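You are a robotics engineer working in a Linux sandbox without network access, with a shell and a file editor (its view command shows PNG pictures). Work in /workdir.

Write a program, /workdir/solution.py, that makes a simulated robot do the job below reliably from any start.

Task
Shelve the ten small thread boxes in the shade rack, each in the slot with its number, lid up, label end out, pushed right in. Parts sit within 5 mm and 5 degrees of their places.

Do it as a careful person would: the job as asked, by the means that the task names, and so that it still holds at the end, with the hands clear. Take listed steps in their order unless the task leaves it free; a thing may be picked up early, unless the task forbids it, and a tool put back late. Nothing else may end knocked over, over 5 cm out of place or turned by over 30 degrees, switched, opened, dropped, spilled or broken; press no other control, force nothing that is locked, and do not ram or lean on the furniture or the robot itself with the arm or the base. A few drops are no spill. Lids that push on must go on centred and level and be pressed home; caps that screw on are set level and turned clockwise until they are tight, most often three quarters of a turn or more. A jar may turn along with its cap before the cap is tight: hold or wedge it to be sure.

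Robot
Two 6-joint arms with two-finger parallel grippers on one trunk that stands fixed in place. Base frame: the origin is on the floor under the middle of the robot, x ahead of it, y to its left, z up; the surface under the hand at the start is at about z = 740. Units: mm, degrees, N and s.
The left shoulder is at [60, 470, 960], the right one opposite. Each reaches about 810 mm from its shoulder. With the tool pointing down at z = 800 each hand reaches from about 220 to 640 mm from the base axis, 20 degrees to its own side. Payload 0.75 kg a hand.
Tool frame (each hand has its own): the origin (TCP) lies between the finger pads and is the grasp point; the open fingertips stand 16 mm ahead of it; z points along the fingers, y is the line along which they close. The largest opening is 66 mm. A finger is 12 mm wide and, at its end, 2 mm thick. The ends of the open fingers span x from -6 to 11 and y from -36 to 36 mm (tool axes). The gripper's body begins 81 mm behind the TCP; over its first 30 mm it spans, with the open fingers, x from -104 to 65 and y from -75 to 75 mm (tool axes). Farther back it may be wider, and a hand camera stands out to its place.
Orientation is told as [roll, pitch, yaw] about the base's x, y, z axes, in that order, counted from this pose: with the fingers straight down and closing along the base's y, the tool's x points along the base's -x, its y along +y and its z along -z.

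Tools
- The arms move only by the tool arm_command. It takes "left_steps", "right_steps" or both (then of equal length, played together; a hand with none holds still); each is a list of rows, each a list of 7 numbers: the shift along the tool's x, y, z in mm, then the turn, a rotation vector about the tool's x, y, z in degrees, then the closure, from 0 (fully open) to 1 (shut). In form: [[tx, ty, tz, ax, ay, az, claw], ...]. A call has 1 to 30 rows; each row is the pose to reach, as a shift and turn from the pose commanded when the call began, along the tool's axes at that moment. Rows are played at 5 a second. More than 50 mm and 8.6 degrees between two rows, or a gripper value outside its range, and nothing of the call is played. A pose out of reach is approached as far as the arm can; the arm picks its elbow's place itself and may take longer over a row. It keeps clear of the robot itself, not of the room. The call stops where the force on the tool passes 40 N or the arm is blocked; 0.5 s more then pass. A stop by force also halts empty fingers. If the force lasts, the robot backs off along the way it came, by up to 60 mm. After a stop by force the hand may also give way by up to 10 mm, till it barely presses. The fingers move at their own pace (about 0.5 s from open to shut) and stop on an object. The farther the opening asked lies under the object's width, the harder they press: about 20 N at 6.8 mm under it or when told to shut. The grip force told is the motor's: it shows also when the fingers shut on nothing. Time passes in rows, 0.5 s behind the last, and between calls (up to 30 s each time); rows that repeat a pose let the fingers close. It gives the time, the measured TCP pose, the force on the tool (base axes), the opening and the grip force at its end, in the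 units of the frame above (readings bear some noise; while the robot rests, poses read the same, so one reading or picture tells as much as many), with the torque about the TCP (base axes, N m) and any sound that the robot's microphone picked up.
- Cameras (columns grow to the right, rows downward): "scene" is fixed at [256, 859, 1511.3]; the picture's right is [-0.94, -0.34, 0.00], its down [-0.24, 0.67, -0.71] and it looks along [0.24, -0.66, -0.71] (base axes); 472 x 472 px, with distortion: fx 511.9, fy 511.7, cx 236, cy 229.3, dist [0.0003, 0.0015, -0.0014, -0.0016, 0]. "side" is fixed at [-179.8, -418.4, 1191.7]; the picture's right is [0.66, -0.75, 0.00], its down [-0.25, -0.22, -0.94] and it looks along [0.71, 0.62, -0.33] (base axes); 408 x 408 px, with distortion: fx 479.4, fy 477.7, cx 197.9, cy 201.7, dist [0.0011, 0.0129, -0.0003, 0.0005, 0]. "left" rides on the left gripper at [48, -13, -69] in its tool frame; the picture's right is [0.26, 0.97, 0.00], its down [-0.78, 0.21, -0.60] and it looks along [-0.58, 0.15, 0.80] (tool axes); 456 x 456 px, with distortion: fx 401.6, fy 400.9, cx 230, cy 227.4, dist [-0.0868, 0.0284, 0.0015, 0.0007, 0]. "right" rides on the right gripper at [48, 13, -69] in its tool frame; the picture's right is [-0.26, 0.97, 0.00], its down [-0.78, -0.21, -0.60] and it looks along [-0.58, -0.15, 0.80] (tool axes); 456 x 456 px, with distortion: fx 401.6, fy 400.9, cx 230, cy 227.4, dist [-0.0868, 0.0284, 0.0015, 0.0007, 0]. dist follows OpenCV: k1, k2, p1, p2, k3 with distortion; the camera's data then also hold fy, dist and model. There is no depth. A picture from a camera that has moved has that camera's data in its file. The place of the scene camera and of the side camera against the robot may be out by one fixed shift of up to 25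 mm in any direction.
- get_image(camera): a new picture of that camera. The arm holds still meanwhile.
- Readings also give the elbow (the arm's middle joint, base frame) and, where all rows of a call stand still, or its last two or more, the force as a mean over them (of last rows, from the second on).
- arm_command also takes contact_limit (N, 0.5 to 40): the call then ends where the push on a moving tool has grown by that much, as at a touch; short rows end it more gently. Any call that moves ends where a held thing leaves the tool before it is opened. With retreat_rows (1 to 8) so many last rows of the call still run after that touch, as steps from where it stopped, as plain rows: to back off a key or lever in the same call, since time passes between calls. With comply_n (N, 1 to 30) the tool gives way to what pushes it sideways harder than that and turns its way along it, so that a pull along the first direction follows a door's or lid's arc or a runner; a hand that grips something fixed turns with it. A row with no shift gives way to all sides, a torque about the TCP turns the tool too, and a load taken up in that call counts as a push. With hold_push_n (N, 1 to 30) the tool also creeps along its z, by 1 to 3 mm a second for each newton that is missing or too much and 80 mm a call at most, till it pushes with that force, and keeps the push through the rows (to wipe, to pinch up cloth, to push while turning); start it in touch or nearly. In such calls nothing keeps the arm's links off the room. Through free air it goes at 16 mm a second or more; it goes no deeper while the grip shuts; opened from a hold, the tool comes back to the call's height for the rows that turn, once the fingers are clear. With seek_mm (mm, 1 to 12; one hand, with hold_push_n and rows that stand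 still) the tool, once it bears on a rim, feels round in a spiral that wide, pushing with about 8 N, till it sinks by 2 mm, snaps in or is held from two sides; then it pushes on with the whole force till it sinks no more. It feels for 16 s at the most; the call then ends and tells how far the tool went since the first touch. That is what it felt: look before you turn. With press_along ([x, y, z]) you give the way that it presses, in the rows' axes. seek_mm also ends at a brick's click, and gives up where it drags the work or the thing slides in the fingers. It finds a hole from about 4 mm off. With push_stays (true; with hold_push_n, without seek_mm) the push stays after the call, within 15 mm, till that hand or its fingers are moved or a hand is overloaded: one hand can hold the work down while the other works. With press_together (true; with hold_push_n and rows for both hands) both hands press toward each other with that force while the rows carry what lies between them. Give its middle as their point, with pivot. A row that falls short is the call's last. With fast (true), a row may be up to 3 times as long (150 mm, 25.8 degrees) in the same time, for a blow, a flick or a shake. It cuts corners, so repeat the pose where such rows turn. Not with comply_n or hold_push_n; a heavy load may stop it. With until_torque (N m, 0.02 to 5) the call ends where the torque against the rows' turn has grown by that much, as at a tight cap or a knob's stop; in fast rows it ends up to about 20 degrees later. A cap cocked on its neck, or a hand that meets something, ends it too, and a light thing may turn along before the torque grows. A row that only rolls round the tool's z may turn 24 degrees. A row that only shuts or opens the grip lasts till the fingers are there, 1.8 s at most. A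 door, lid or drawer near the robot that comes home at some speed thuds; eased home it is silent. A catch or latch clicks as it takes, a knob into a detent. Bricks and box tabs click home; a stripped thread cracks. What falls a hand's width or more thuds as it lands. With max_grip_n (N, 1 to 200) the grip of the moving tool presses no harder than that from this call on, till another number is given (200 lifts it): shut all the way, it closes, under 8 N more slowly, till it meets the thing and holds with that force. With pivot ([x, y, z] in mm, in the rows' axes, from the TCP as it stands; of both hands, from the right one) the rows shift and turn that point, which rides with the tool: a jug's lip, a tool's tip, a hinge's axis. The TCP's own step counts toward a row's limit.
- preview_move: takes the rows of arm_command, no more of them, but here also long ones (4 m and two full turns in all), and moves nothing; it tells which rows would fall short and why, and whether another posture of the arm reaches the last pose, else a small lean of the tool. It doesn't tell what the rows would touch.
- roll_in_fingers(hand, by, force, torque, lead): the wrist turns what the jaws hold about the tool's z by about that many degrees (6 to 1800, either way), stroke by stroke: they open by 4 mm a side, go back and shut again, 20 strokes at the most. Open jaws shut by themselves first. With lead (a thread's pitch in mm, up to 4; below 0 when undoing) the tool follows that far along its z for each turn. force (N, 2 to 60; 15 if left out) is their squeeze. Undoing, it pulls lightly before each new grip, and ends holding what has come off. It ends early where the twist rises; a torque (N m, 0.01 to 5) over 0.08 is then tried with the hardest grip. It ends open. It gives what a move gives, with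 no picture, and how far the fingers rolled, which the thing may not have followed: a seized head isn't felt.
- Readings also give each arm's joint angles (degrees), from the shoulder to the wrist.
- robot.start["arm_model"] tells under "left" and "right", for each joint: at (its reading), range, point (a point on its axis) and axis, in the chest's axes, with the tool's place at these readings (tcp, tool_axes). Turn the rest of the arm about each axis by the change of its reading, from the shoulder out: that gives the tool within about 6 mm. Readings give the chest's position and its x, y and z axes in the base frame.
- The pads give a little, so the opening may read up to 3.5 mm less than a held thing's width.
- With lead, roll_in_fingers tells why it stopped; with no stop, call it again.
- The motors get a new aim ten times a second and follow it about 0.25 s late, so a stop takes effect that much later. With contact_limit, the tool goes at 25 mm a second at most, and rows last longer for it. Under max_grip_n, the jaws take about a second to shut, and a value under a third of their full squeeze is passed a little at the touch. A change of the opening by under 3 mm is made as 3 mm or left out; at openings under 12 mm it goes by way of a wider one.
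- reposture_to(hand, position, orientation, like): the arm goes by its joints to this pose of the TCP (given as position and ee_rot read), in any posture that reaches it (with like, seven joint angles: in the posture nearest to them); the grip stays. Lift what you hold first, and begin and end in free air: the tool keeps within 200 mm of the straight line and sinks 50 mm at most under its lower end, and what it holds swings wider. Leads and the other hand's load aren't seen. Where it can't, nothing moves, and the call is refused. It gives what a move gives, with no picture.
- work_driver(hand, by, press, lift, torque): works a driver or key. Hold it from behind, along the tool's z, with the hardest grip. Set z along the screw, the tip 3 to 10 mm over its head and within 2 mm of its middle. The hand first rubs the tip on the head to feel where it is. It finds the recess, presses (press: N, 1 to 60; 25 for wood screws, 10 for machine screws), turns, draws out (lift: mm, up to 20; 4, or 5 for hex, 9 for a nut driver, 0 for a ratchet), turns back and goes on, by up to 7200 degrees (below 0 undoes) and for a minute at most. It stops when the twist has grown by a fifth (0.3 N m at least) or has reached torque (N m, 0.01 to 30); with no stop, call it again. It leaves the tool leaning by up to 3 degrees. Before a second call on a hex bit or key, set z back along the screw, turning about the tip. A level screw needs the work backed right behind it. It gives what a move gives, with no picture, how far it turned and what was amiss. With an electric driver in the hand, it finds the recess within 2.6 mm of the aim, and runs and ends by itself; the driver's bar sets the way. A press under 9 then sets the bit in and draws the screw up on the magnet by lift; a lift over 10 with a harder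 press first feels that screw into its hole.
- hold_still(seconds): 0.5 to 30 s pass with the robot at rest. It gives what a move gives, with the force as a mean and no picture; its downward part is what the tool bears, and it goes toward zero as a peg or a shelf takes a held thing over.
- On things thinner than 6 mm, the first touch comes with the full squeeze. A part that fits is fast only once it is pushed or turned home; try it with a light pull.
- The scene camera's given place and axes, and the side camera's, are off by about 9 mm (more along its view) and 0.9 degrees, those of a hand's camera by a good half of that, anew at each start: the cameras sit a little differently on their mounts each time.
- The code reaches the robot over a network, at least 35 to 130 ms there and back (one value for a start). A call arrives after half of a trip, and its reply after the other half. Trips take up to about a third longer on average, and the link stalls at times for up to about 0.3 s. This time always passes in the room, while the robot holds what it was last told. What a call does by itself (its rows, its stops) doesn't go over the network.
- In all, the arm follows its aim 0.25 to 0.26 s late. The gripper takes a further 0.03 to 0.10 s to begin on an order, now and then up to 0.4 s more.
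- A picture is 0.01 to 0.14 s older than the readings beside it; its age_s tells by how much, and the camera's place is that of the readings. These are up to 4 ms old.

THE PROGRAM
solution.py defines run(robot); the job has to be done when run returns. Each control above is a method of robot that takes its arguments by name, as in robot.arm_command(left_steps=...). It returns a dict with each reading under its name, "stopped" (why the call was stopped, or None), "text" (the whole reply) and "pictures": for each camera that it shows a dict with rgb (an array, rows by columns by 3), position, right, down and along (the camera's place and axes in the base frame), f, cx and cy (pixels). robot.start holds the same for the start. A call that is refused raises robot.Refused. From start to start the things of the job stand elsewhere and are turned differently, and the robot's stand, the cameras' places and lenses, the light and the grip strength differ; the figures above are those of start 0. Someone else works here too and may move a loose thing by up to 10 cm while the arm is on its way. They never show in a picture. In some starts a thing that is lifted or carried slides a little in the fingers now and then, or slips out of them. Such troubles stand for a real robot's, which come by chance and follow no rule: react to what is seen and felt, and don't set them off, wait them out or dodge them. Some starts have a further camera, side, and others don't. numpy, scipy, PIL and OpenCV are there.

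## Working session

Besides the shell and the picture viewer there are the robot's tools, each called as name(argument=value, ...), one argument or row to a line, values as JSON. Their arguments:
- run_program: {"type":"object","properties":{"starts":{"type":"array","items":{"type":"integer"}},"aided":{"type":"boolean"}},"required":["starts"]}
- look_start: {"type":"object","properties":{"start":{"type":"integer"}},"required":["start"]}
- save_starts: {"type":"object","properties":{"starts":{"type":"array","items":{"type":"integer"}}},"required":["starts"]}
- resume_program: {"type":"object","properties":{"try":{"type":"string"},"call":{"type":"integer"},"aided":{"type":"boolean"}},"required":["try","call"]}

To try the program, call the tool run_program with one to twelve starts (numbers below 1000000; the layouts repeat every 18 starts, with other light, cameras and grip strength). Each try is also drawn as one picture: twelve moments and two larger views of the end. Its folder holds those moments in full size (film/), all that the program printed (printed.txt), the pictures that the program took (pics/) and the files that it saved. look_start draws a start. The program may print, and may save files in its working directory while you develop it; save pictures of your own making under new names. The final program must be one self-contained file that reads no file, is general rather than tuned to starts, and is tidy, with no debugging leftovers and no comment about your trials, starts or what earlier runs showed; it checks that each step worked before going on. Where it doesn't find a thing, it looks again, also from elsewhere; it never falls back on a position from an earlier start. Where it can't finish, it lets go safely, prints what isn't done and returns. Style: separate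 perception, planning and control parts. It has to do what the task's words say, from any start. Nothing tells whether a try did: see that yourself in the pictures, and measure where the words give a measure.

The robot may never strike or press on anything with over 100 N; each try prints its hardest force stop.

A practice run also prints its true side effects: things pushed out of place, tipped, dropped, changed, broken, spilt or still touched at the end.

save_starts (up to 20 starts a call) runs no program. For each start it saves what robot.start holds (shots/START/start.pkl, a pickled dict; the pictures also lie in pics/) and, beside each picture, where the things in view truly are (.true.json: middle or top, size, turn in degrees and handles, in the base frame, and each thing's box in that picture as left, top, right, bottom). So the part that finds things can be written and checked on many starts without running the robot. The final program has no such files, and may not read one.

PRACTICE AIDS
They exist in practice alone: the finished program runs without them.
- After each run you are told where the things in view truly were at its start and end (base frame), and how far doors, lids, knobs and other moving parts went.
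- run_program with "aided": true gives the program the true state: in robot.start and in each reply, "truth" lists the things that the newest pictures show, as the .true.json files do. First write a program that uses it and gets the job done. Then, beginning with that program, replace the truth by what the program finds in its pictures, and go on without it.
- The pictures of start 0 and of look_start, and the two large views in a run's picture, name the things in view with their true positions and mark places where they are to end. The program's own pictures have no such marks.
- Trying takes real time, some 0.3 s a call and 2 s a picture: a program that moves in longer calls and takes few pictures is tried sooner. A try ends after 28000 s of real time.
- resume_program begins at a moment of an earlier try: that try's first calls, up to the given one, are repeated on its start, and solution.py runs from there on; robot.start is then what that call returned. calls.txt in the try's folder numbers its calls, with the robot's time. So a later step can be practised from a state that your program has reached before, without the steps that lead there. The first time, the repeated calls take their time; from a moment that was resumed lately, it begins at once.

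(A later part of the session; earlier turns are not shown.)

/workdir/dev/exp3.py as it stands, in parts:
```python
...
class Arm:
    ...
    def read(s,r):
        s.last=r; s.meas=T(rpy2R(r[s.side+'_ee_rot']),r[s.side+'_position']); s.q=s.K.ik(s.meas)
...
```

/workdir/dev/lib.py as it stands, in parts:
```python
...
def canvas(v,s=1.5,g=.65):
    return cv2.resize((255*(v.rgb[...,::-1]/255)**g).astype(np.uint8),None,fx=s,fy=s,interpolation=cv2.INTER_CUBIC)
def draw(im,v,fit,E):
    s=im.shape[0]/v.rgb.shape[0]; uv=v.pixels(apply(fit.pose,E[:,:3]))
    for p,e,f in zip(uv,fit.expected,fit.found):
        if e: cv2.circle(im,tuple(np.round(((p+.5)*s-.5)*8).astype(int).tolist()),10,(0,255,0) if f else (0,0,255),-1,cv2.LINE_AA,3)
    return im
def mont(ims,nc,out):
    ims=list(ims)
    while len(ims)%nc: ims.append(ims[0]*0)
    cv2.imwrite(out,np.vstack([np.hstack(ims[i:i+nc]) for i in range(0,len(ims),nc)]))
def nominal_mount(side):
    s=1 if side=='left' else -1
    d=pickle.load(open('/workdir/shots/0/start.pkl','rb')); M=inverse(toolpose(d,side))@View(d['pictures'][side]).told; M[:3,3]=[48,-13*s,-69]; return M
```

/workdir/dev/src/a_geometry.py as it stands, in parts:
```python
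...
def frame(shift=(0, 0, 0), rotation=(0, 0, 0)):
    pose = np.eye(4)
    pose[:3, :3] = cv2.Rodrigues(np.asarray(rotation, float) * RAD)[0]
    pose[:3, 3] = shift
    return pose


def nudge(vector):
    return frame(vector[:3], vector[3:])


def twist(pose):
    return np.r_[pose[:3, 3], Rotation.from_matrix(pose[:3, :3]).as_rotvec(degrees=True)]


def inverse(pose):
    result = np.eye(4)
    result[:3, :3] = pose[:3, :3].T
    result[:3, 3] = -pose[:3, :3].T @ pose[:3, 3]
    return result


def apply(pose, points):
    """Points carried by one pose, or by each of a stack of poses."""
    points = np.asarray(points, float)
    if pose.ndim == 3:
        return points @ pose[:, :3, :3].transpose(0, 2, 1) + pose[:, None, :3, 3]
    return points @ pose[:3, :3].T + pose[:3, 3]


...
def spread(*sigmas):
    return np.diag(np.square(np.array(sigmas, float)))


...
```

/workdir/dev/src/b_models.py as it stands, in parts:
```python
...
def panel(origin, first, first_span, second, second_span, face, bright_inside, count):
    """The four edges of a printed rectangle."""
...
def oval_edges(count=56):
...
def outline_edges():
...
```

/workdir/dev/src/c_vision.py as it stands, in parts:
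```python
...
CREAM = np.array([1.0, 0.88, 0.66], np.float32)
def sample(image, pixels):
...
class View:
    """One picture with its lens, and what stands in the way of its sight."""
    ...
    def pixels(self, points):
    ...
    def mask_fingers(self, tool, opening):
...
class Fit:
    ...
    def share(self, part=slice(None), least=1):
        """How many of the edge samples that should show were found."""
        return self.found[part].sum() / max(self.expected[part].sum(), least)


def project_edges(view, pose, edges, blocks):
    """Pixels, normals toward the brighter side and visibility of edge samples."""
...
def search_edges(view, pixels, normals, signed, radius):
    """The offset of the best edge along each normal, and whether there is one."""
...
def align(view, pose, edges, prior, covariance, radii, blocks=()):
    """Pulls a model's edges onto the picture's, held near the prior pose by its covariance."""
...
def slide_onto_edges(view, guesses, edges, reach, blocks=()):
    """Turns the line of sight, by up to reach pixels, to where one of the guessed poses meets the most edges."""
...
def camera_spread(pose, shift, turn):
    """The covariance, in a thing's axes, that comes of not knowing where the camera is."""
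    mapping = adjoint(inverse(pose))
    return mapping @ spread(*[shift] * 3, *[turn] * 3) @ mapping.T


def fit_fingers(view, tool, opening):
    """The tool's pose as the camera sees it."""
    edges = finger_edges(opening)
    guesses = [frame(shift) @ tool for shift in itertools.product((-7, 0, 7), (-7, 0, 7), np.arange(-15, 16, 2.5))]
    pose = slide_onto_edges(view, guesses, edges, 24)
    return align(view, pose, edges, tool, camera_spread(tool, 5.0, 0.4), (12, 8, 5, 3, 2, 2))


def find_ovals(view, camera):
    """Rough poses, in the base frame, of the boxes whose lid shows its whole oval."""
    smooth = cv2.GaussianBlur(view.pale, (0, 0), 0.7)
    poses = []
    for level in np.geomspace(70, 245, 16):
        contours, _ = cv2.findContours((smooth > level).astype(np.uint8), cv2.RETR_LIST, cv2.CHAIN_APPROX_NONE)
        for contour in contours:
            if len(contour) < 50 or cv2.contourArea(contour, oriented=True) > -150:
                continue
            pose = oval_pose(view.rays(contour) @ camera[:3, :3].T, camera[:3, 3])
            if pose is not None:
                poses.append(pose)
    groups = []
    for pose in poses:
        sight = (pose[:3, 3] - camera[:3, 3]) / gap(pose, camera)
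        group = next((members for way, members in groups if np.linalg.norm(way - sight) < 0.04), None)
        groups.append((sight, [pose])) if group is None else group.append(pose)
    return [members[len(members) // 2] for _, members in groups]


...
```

View /workdir/v/a.png

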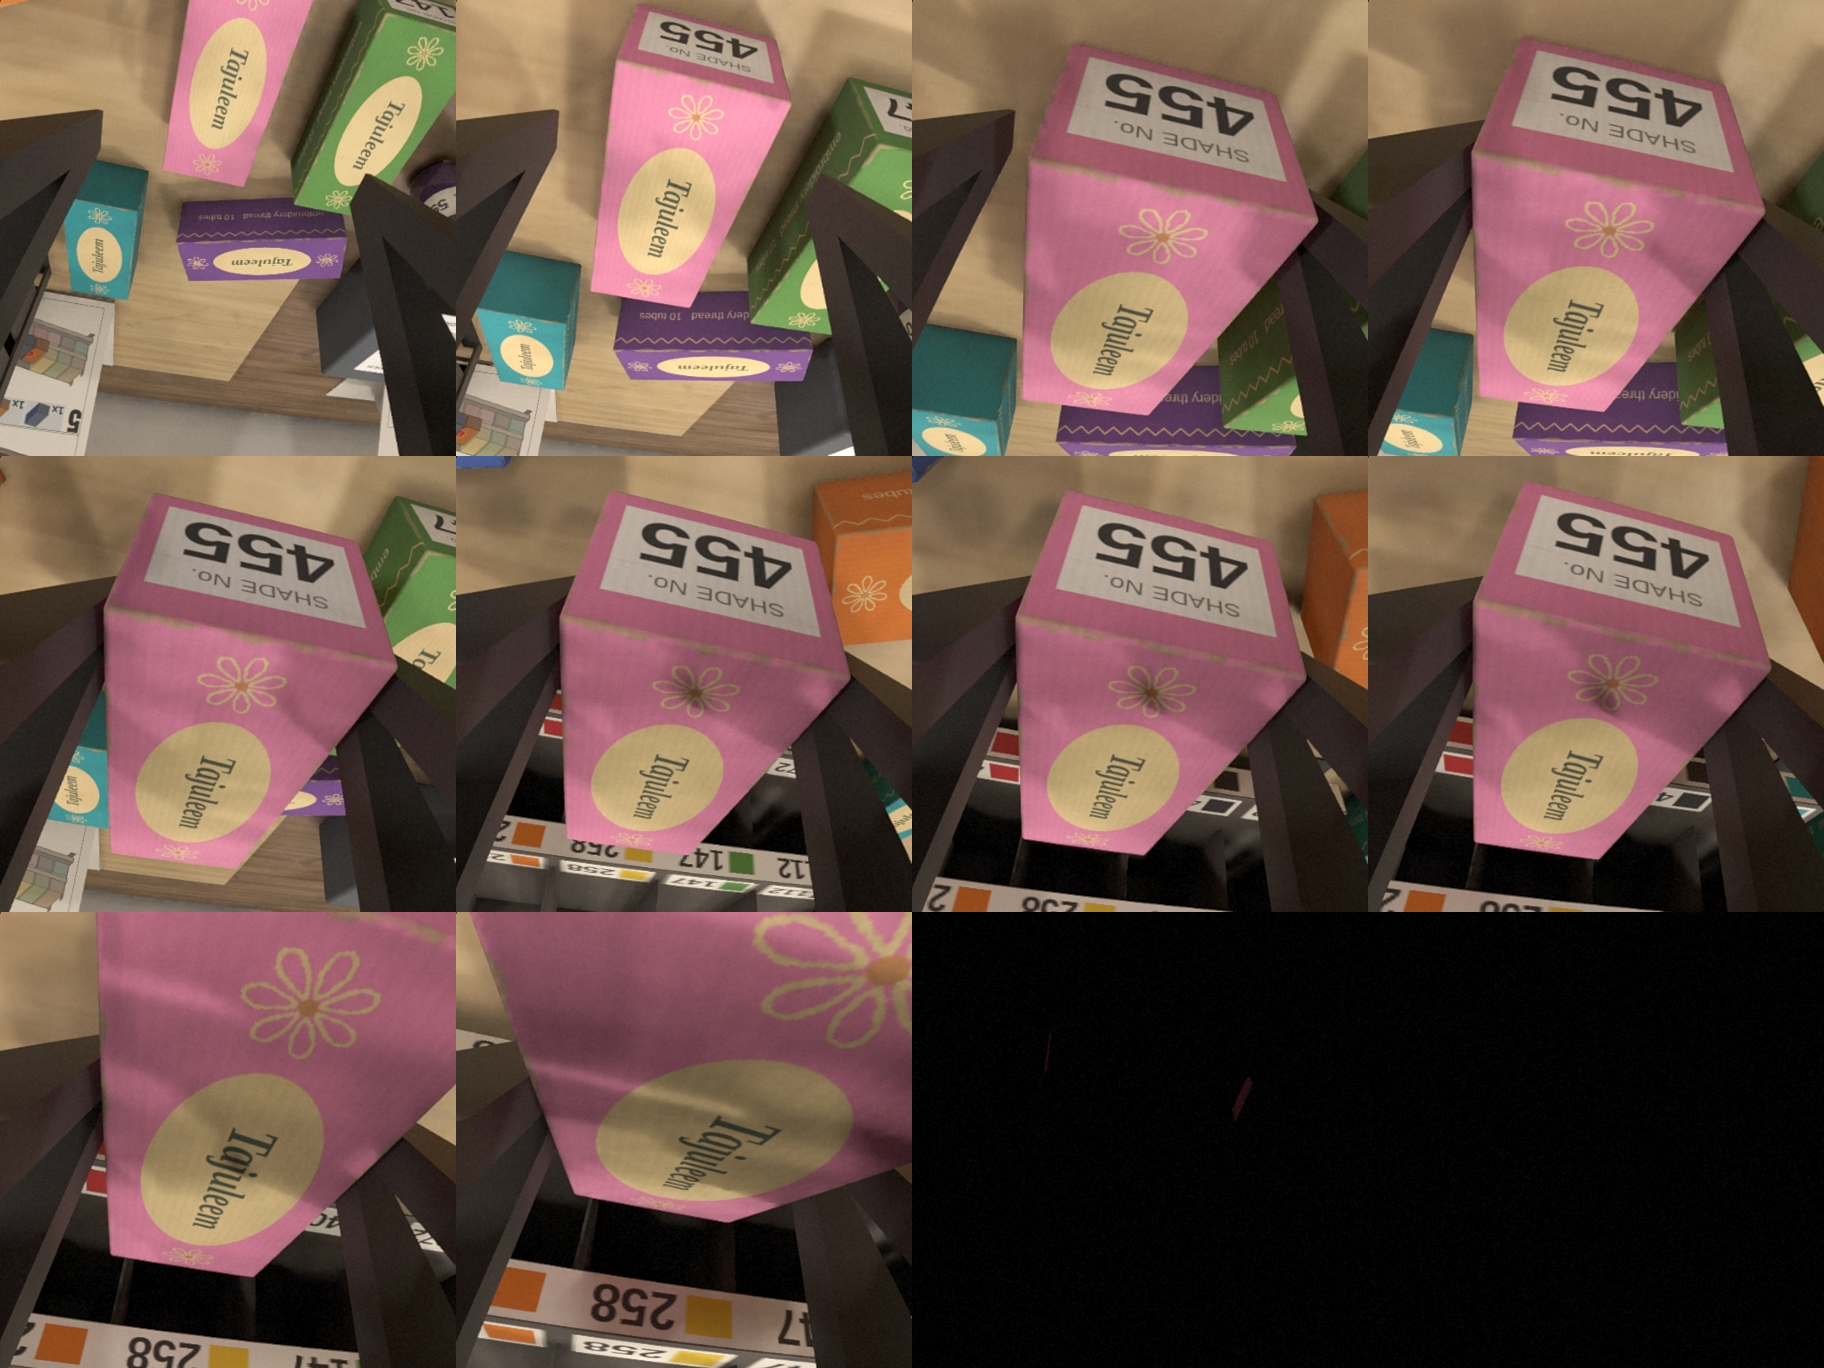

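```bash
cd /workdir; python - <<'E'
s=open('dev/src/c_vision.py').read()
a=s.index('    guesses = [frame(shift) @ tool'); b=s.index('def find_ovals')
s=s[:a]+'''    fits = []
    for depth in range(-18, 19, 4):
        guesses = [frame((x, y, depth)) @ tool for x, y in itertools.product((-8, 0, 8), repeat=2)]
        pose = slide_onto_edges(view, guesses, edges, 28)
        fits.append(align(view, pose, edges, tool, camera_spread(tool, 5.0, 0.4), (12, 8, 5, 3, 2, 2)))
    return max(fits, key=lambda fit: fit.share(least=50))


'''+s[b:]
open('dev/src/c_vision.py','w').write(s)
E
cat > dev/t5.py <<'E'
import sys; sys.path.insert(0,'dev')
import lib; from lib import *
LOG=pickle.load(open('runs/005_start0/log.pkl','rb'))
P=[e for e in LOG if e['kind']=='pic']
v=View(LOG[0]['reply']['pictures']['left']); tool=fit_fingers(v,inverse(nominal_mount('left')),66).pose
G=frame((-40,0,8)); ims=[]; rs=[]
E=np.vstack([OVAL_EDGES,OUTLINE_EDGES])
for i,tilt,back in ((1,12,55),(2,12,0),(3,12,0),(4,12,0),(18,28,55),(19,28,0),(20,28,0),(21,28,0)):
    e=P[i]; v=View(e['reply']['pictures']['left']); w=e['last']['left_gripper_width']; v.mask_fingers(tool,w)
    g=G@frame(rotation=(0,-tilt,0))@frame(rotation=(0,180,0))@frame((0,0,-back)); c=tool@inverse(g)
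    p=slide_onto_edges(v,[c],OVAL_EDGES,40); f=align(v,p,OVAL_EDGES,c,spread(6,6,6,3,3,3),(10,6,3)); f=align(v,f.pose,E,c,spread(6,6,6,3,3,3),(14,9,5,3,2))
    print(i,w,f.share(slice(0,56)),f.share(slice(56,None)),twist(inverse(c)@f.pose),np.sqrt(np.diag(np.linalg.inv(f.information))))
    ims.append(draw(canvas(v,1,.8),v,f,E))
    yy,zz=np.meshgrid(np.arange(28,-28,-.125),np.arange(28,-28,-.125)); r=sample(v.rgb,v.pixels(apply(f.pose,np.stack([yy*0-60,yy,zz],-1)))); rs.append(cv2.resize(r[...,::-1].astype(np.uint8),(456,456)))
    pale=(r/CREAM).min(2); a=np.diff(cv2.GaussianBlur(pale,(0,0),2),axis=1)[150:300].mean(0); b=np.diff(cv2.GaussianBlur(pale,(0,0),2),axis=0)[:,120:330].mean(1)
    co=28-.125*(np.arange(447)+.5); print('   y',co[40:100][a[40:100].argmax()],co[350:410][a[350:410].argmin()],'z',co[75:150][b[75:150].argmax()],co[310:375][b[310:375].argmin()])
mont(ims+rs[:4],4,'v/a.png')
E
time python dev/t5.py
```

```text
1 65.9 0.8928571428571429 0.30158730158730157 [-3.03  1.71  1.81  1.19  0.42  0.23] [0.37 0.22 0.31 0.65 0.23 0.21]
   y 19.1875 -20.8125 z 13.3125 -14.4375
2 65.9 1.0 0.22413793103448276 [-1.57  2.57  1.53  1.31 -0.03 -0.37] [0.25 0.13 0.12 0.39 0.11 0.25]
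   y 18.9375 -21.3125 z 12.8125 -14.9375
3 49.2 1.0 0.35185185185185186 [-2.02  1.32  0.64  0.61  0.12  1.1 ] [0.19 0.09 0.1  0.3  0.09 0.18]
   y 19.6875 -20.6875 z 12.4375 -16.0625
4 49.2 1.0 0.2909090909090909 [-2.1   1.2   0.81  0.41 -0.06  1.11] [0.2  0.09 0.1  0.28 0.09 0.18]
   y 19.8125 -20.5625 z 12.5625 -15.9375
18 65.9 0.9464285714285714 0.5 [-2.18  1.45  1.26  0.12  0.35  0.49] [0.51 0.14 0.26 0.41 0.17 0.2 ]
   y 19.5625 -20.4375 z 12.9375 -14.6875
19 65.9 1.0 0.3898305084745763 [-0.54  2.09  2.34  0.37 -0.15 -0.23] [0.3  0.09 0.08 0.21 0.08 0.24]
   y 19.3125 -20.9375 z 12.6875 -15.0625
20 49.2 0.9642857142857143 0.4339622641509434 [ 2.26  1.86  3.1   0.52 -0.58  1.49] [0.32 0.08 0.08 0.22 0.08 0.25]
   y 19.4375 -21.1875 z 12.4375 -16.0625
21 49.2 1.0 0.39622641509433965 [2.2  1.41 2.57 0.64 0.36 1.57] [0.29 0.08 0.07 0.21 0.08 0.26]
   y 19.8125 -20.4375 z 12.4375 -15.8125
real	0m1.288s
user	0m1.340s
sys	0m0.120s
```

View /workdir/v/a.png

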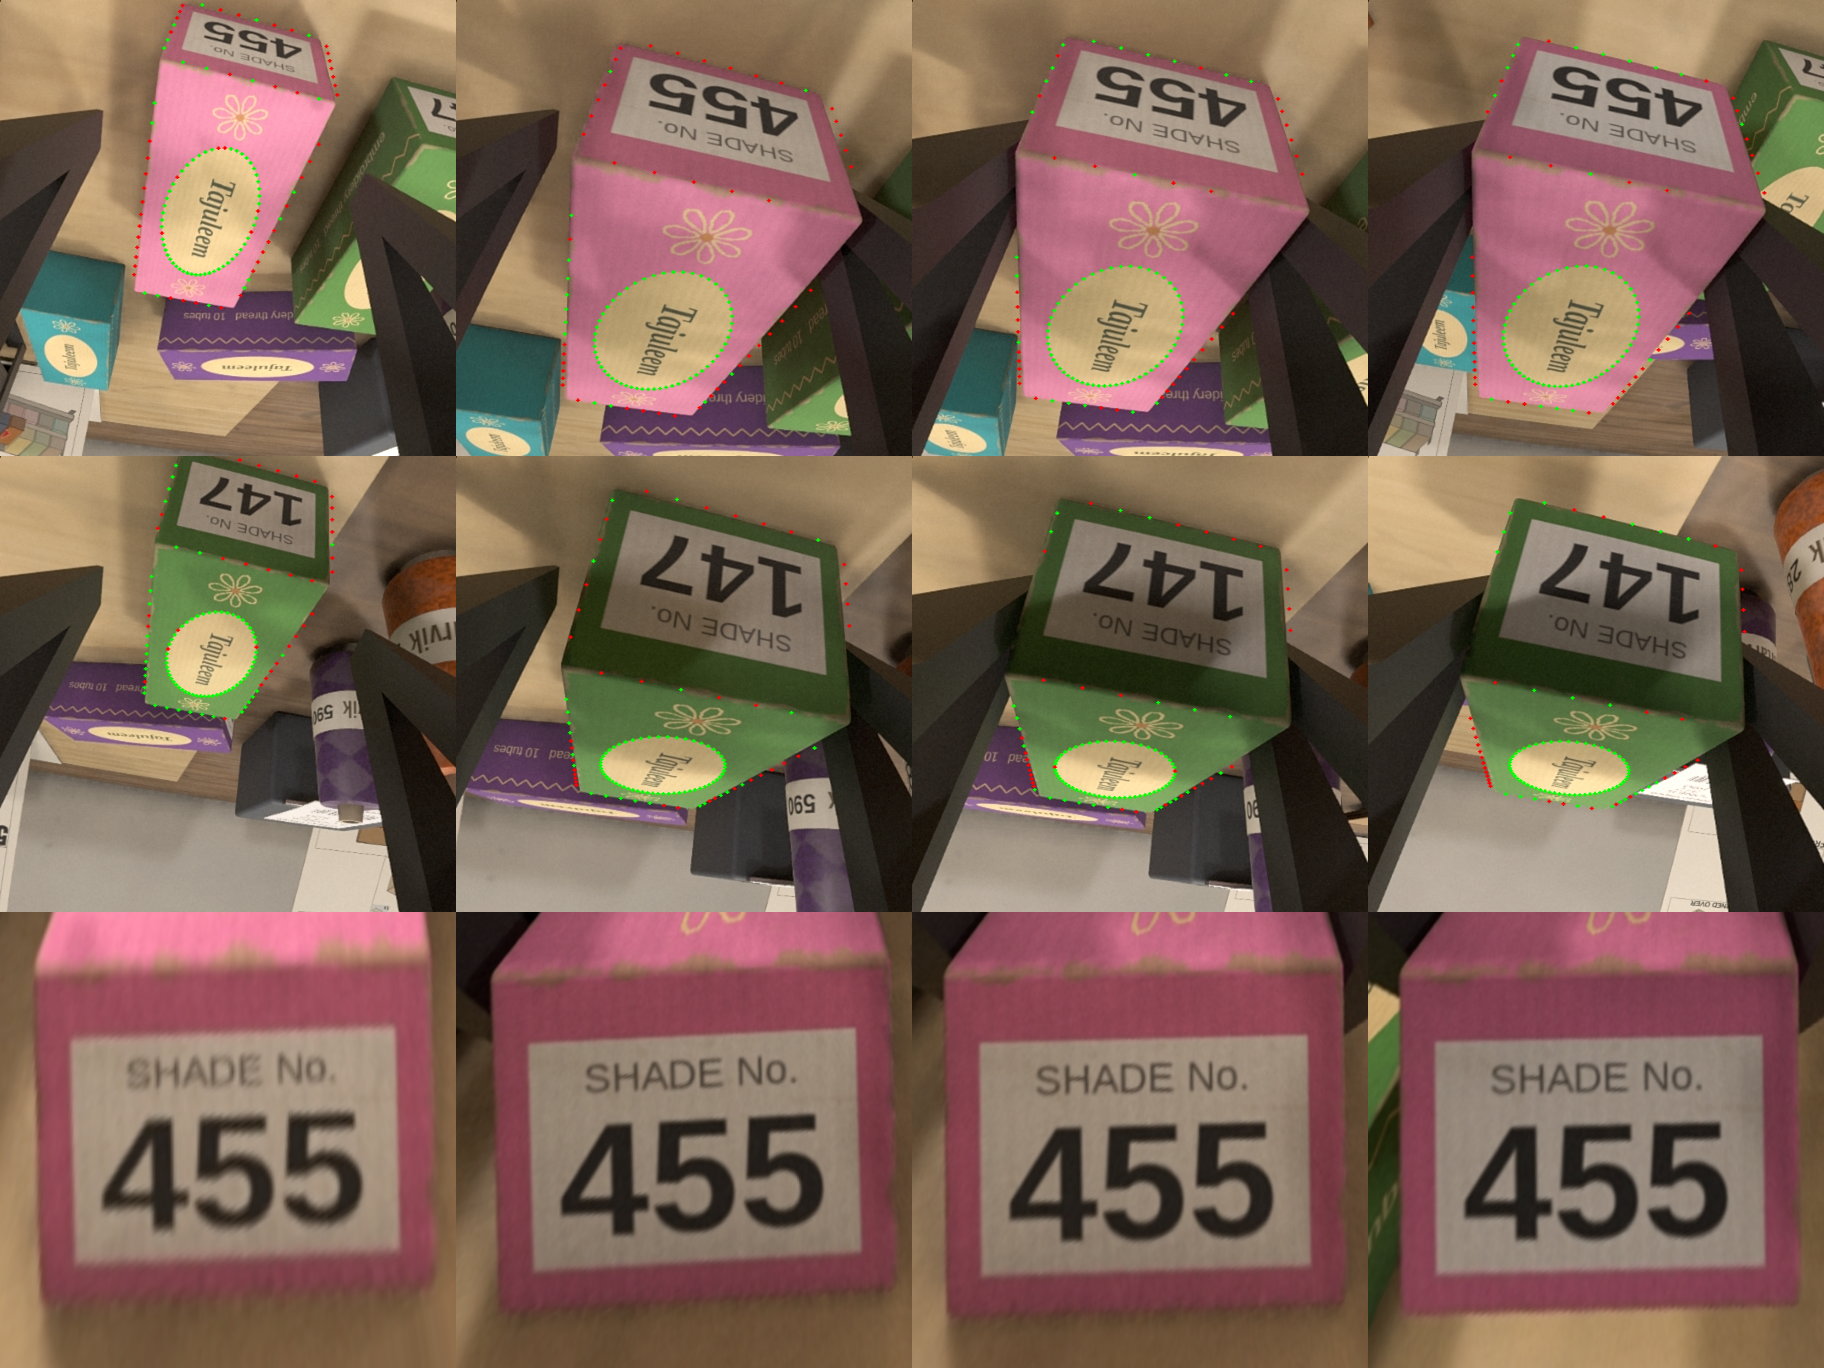

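```bash
cd /workdir; cat > dev/t5.py <<'E'
import sys; sys.path.insert(0,'dev')
import lib; from lib import *
LOG=pickle.load(open('runs/005_start0/log.pkl','rb'))
P=[e for e in LOG if e['kind']=='pic']
v=View(LOG[0]['reply']['pictures']['left']); tool=fit_fingers(v,inverse(nominal_mount('left')),66).pose
G=frame((-40,0,8))
def model(x):
    lib.OVAL_HALF[:]=x[:2]; lib.BOX_HALF[:]=[60,25,21]; O=oval_edges(); O[:,:2]+=x[2:4]
    L=panel(-60*X,Y,x[4:6],Z,x[6:8],-X,True,10); lib.BOX_HALF[:]=[x[8],x[9],21]; B=outline_edges(); B[:,2]=np.where(B[:,2]>20.9,x[10],np.where(B[:,2]<-20.9,-x[11],B[:,2]))
    return np.vstack([O,L,B])
x=np.array([36,17,0,0,-20.4,20.2,-15.5,12.6,59.6,24.6,21,21.]); D=[]
for i,tilt,back in ((0,12,None),(1,12,55),(2,12,0),(3,12,0),(4,12,0),(5,12,0),(6,12,0),(17,28,None),(18,28,55),(19,28,0),(20,28,0),(21,28,0),(22,28,0),(23,28,0)):
    e=P[i]; v=View(e['reply']['pictures']['left']); w=e['last']['left_gripper_width']; v.mask_fingers(tool,w)
    g=G@frame(rotation=(0,-tilt,0))@frame(rotation=(0,180,0)); g=frame((0,0,130))@g if back is None else g@frame((0,0,-back)); c=tool@inverse(g)
    p=slide_onto_edges(v,[c],OVAL_EDGES,40); f=align(v,p,OVAL_EDGES,c,spread(6,6,6,3,3,3),(10,6,3)); D.append([i,v,f.pose,c,e['true']@inverse(tool)])
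for it in range(4):
    E=model(x); obs=[]
    for d in D:
        i,v,p,c,cam=d; f=align(v,p,E,c,spread(6,6,6,3,3,3),(10,6,4,3)); d[2]=f.pose
        px,n,seen=project_edges(v,f.pose,E,()); off,clear=search_edges(v,px,n,E[:,15]>0,4); ok=seen&clear; obs.append((ok,(px+off[:,None]*n)[ok],n[ok]))
        if it==3: print(i,'%.2f %.2f %.2f'%(f.share(slice(0,56)),f.share(slice(56,96)),f.share(slice(96,None))),twist(inverse(c)@f.pose),twist(cam@f.pose)); d.append(draw(canvas(v,1,.8),v,f,E))
    def res(p):
        E=model(p[:12]); o=[]; W=[]
        for k,((ok,t,n),d) in enumerate(zip(obs,D)):
            M=d[2]@nudge(p[12+6*k:18+6*k]); o.append(((d[1].pixels(apply(M,E[ok,:3]))-t)*n).sum(1)*np.where(E[ok,15]>0,1,.6)); W.append(d[4]@M)
        for a,b in ((0,1),(1,2),(7,8),(8,9)): o.append(twist(inverse(W[a])@W[b])*[2,1,2,2,2,2])
        return np.concatenate(o+[[(p[10]-21)*5,p[2]*5]])
    s=least_squares(res,np.r_[x,np.zeros(6*len(D))],loss='soft_l1',f_scale=.5,max_nfev=12); x=s.x[:12]; print(x,np.median(np.abs(s.fun)),s.fun[-26:-2])
    for k,d in enumerate(D): d[2]=d[2]@nudge(s.x[12+6*k:18+6*k])
mont([d[-1] for d in D][:12],4,'v/a.png')
E
time python dev/t5.py
```

```text
[ 36.29  17.12   0.12  -0.09 -20.26  20.19 -16.01  12.33  59.89  24.6   20.87  21.16] 0.13717040074200454 [ 0.27  0.26 -0.36 -0.13 -0.18  0.14 -0.24 -0.15 -1.28 -0.11 -0.11 -0.11  0.35  0.09 -0.12 -0.04 -0.07  0.    0.06  0.05 -1.4   0.12  0.13  0.24]
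[ 36.27  17.11   0.12  -0.09 -20.21  20.19 -15.99  12.36  59.94  24.59  20.83  21.05] 0.13771386462675209 [ 0.31  0.26 -0.39 -0.14 -0.19  0.16 -0.36 -0.17 -1.26 -0.16 -0.1  -0.11  0.36  0.07 -0.21 -0.07 -0.1   0.06 -0.11  0.05 -1.42  0.22  0.16  0.18]
[ 36.22  17.12   0.11  -0.09 -20.22  20.2  -16.    12.39  59.94  24.62  20.79  21.07] 0.13257087151772412 [ 0.32  0.26 -0.41 -0.13 -0.11  0.18 -0.36 -0.17 -1.25 -0.2  -0.06 -0.12  0.22  0.07 -0.2  -0.05 -0.1  -0.01  0.03  0.07 -1.45  0.23  0.17  0.21]
0 1.00 0.00 0.97 [-2.87  1.33  1.65 -0.06  0.82  0.6 ] [388.14 458.3  769.75  -0.03   0.55   0.39]
1 0.96 0.95 0.84 [-2.2   1.57  1.05  0.06  0.33  0.71] [388.81 458.65 768.81  -0.     0.07   0.42]
2 1.00 0.95 0.80 [-1.11  2.37  1.31 -0.02  0.02  0.62] [388.59 458.48 768.2   -0.01   0.07   0.38]
3 0.96 0.87 0.75 [-1.94  1.25  0.53 -0.11  0.22  1.56] [389.51 457.03 767.89  -0.08  -0.04   1.52]
4 1.00 0.95 0.78 [-1.97  1.17  0.68 -0.14  0.03  1.46] [387.25 458.47 835.44  -0.15   0.47   1.51]
5 0.96 0.95 0.80 [-1.65  0.7  -1.66 -0.05  3.18  0.76] [423.22 193.49 836.92   0.2    3.63   1.19]
6 0.96 1.00 0.83 [-1.66  0.69 -1.67 -0.04  3.21  0.74] [433.19 189.99 803.34  -0.08   3.3    0.64]
17 1.00 0.00 0.96 [-1.55 -4.12  0.73 -0.51  0.64  0.24] [393.27 541.12 769.47   0.05   0.25   1.75]
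18 0.95 0.95 0.75 [-1.04  1.5   0.68 -0.38  0.31  0.84] [394.11 541.26 768.63  -0.19   0.1    1.67]
19 0.96 0.92 0.75 [ 0.22  2.15  2.19 -0.14 -0.14  0.62] [394.34 541.34 767.81  -0.1    0.1    1.8 ]
20 0.98 1.00 0.85 [ 2.15  1.84  3.1  -0.11 -0.51  2.37] [395.24 539.83 767.58  -0.17   0.03   3.29]
21 1.00 1.00 0.78 [2.36 1.5  2.51 0.38 0.4  1.96] [397.09 543.22 839.5    0.54   0.62   3.18]
22 1.00 1.00 0.89 [2.37 1.47 2.41 0.4  0.52 1.92] [452.21 247.25 908.19   0.45   0.95   1.93]
23 0.95 0.97 0.85 [2.35 1.45 2.34 0.41 0.63 1.9 ] [462.33 245.85 875.2    0.29   0.42   1.95]
[ 36.16  17.11   0.08  -0.1  -20.22  20.21 -15.99  12.41  59.93  24.65  20.72  21.09] 0.1311239148819904 [ 0.28  0.26 -0.44 -0.12  0.01  0.17 -0.33 -0.16 -1.3  -0.11 -0.09 -0.11  0.23  0.06 -0.25 -0.07 -0.13  0.07  0.09  0.08 -1.45  0.36  0.14  0.23]
real	0m7.295s
user	0m10.695s
sys	0m0.119s
```

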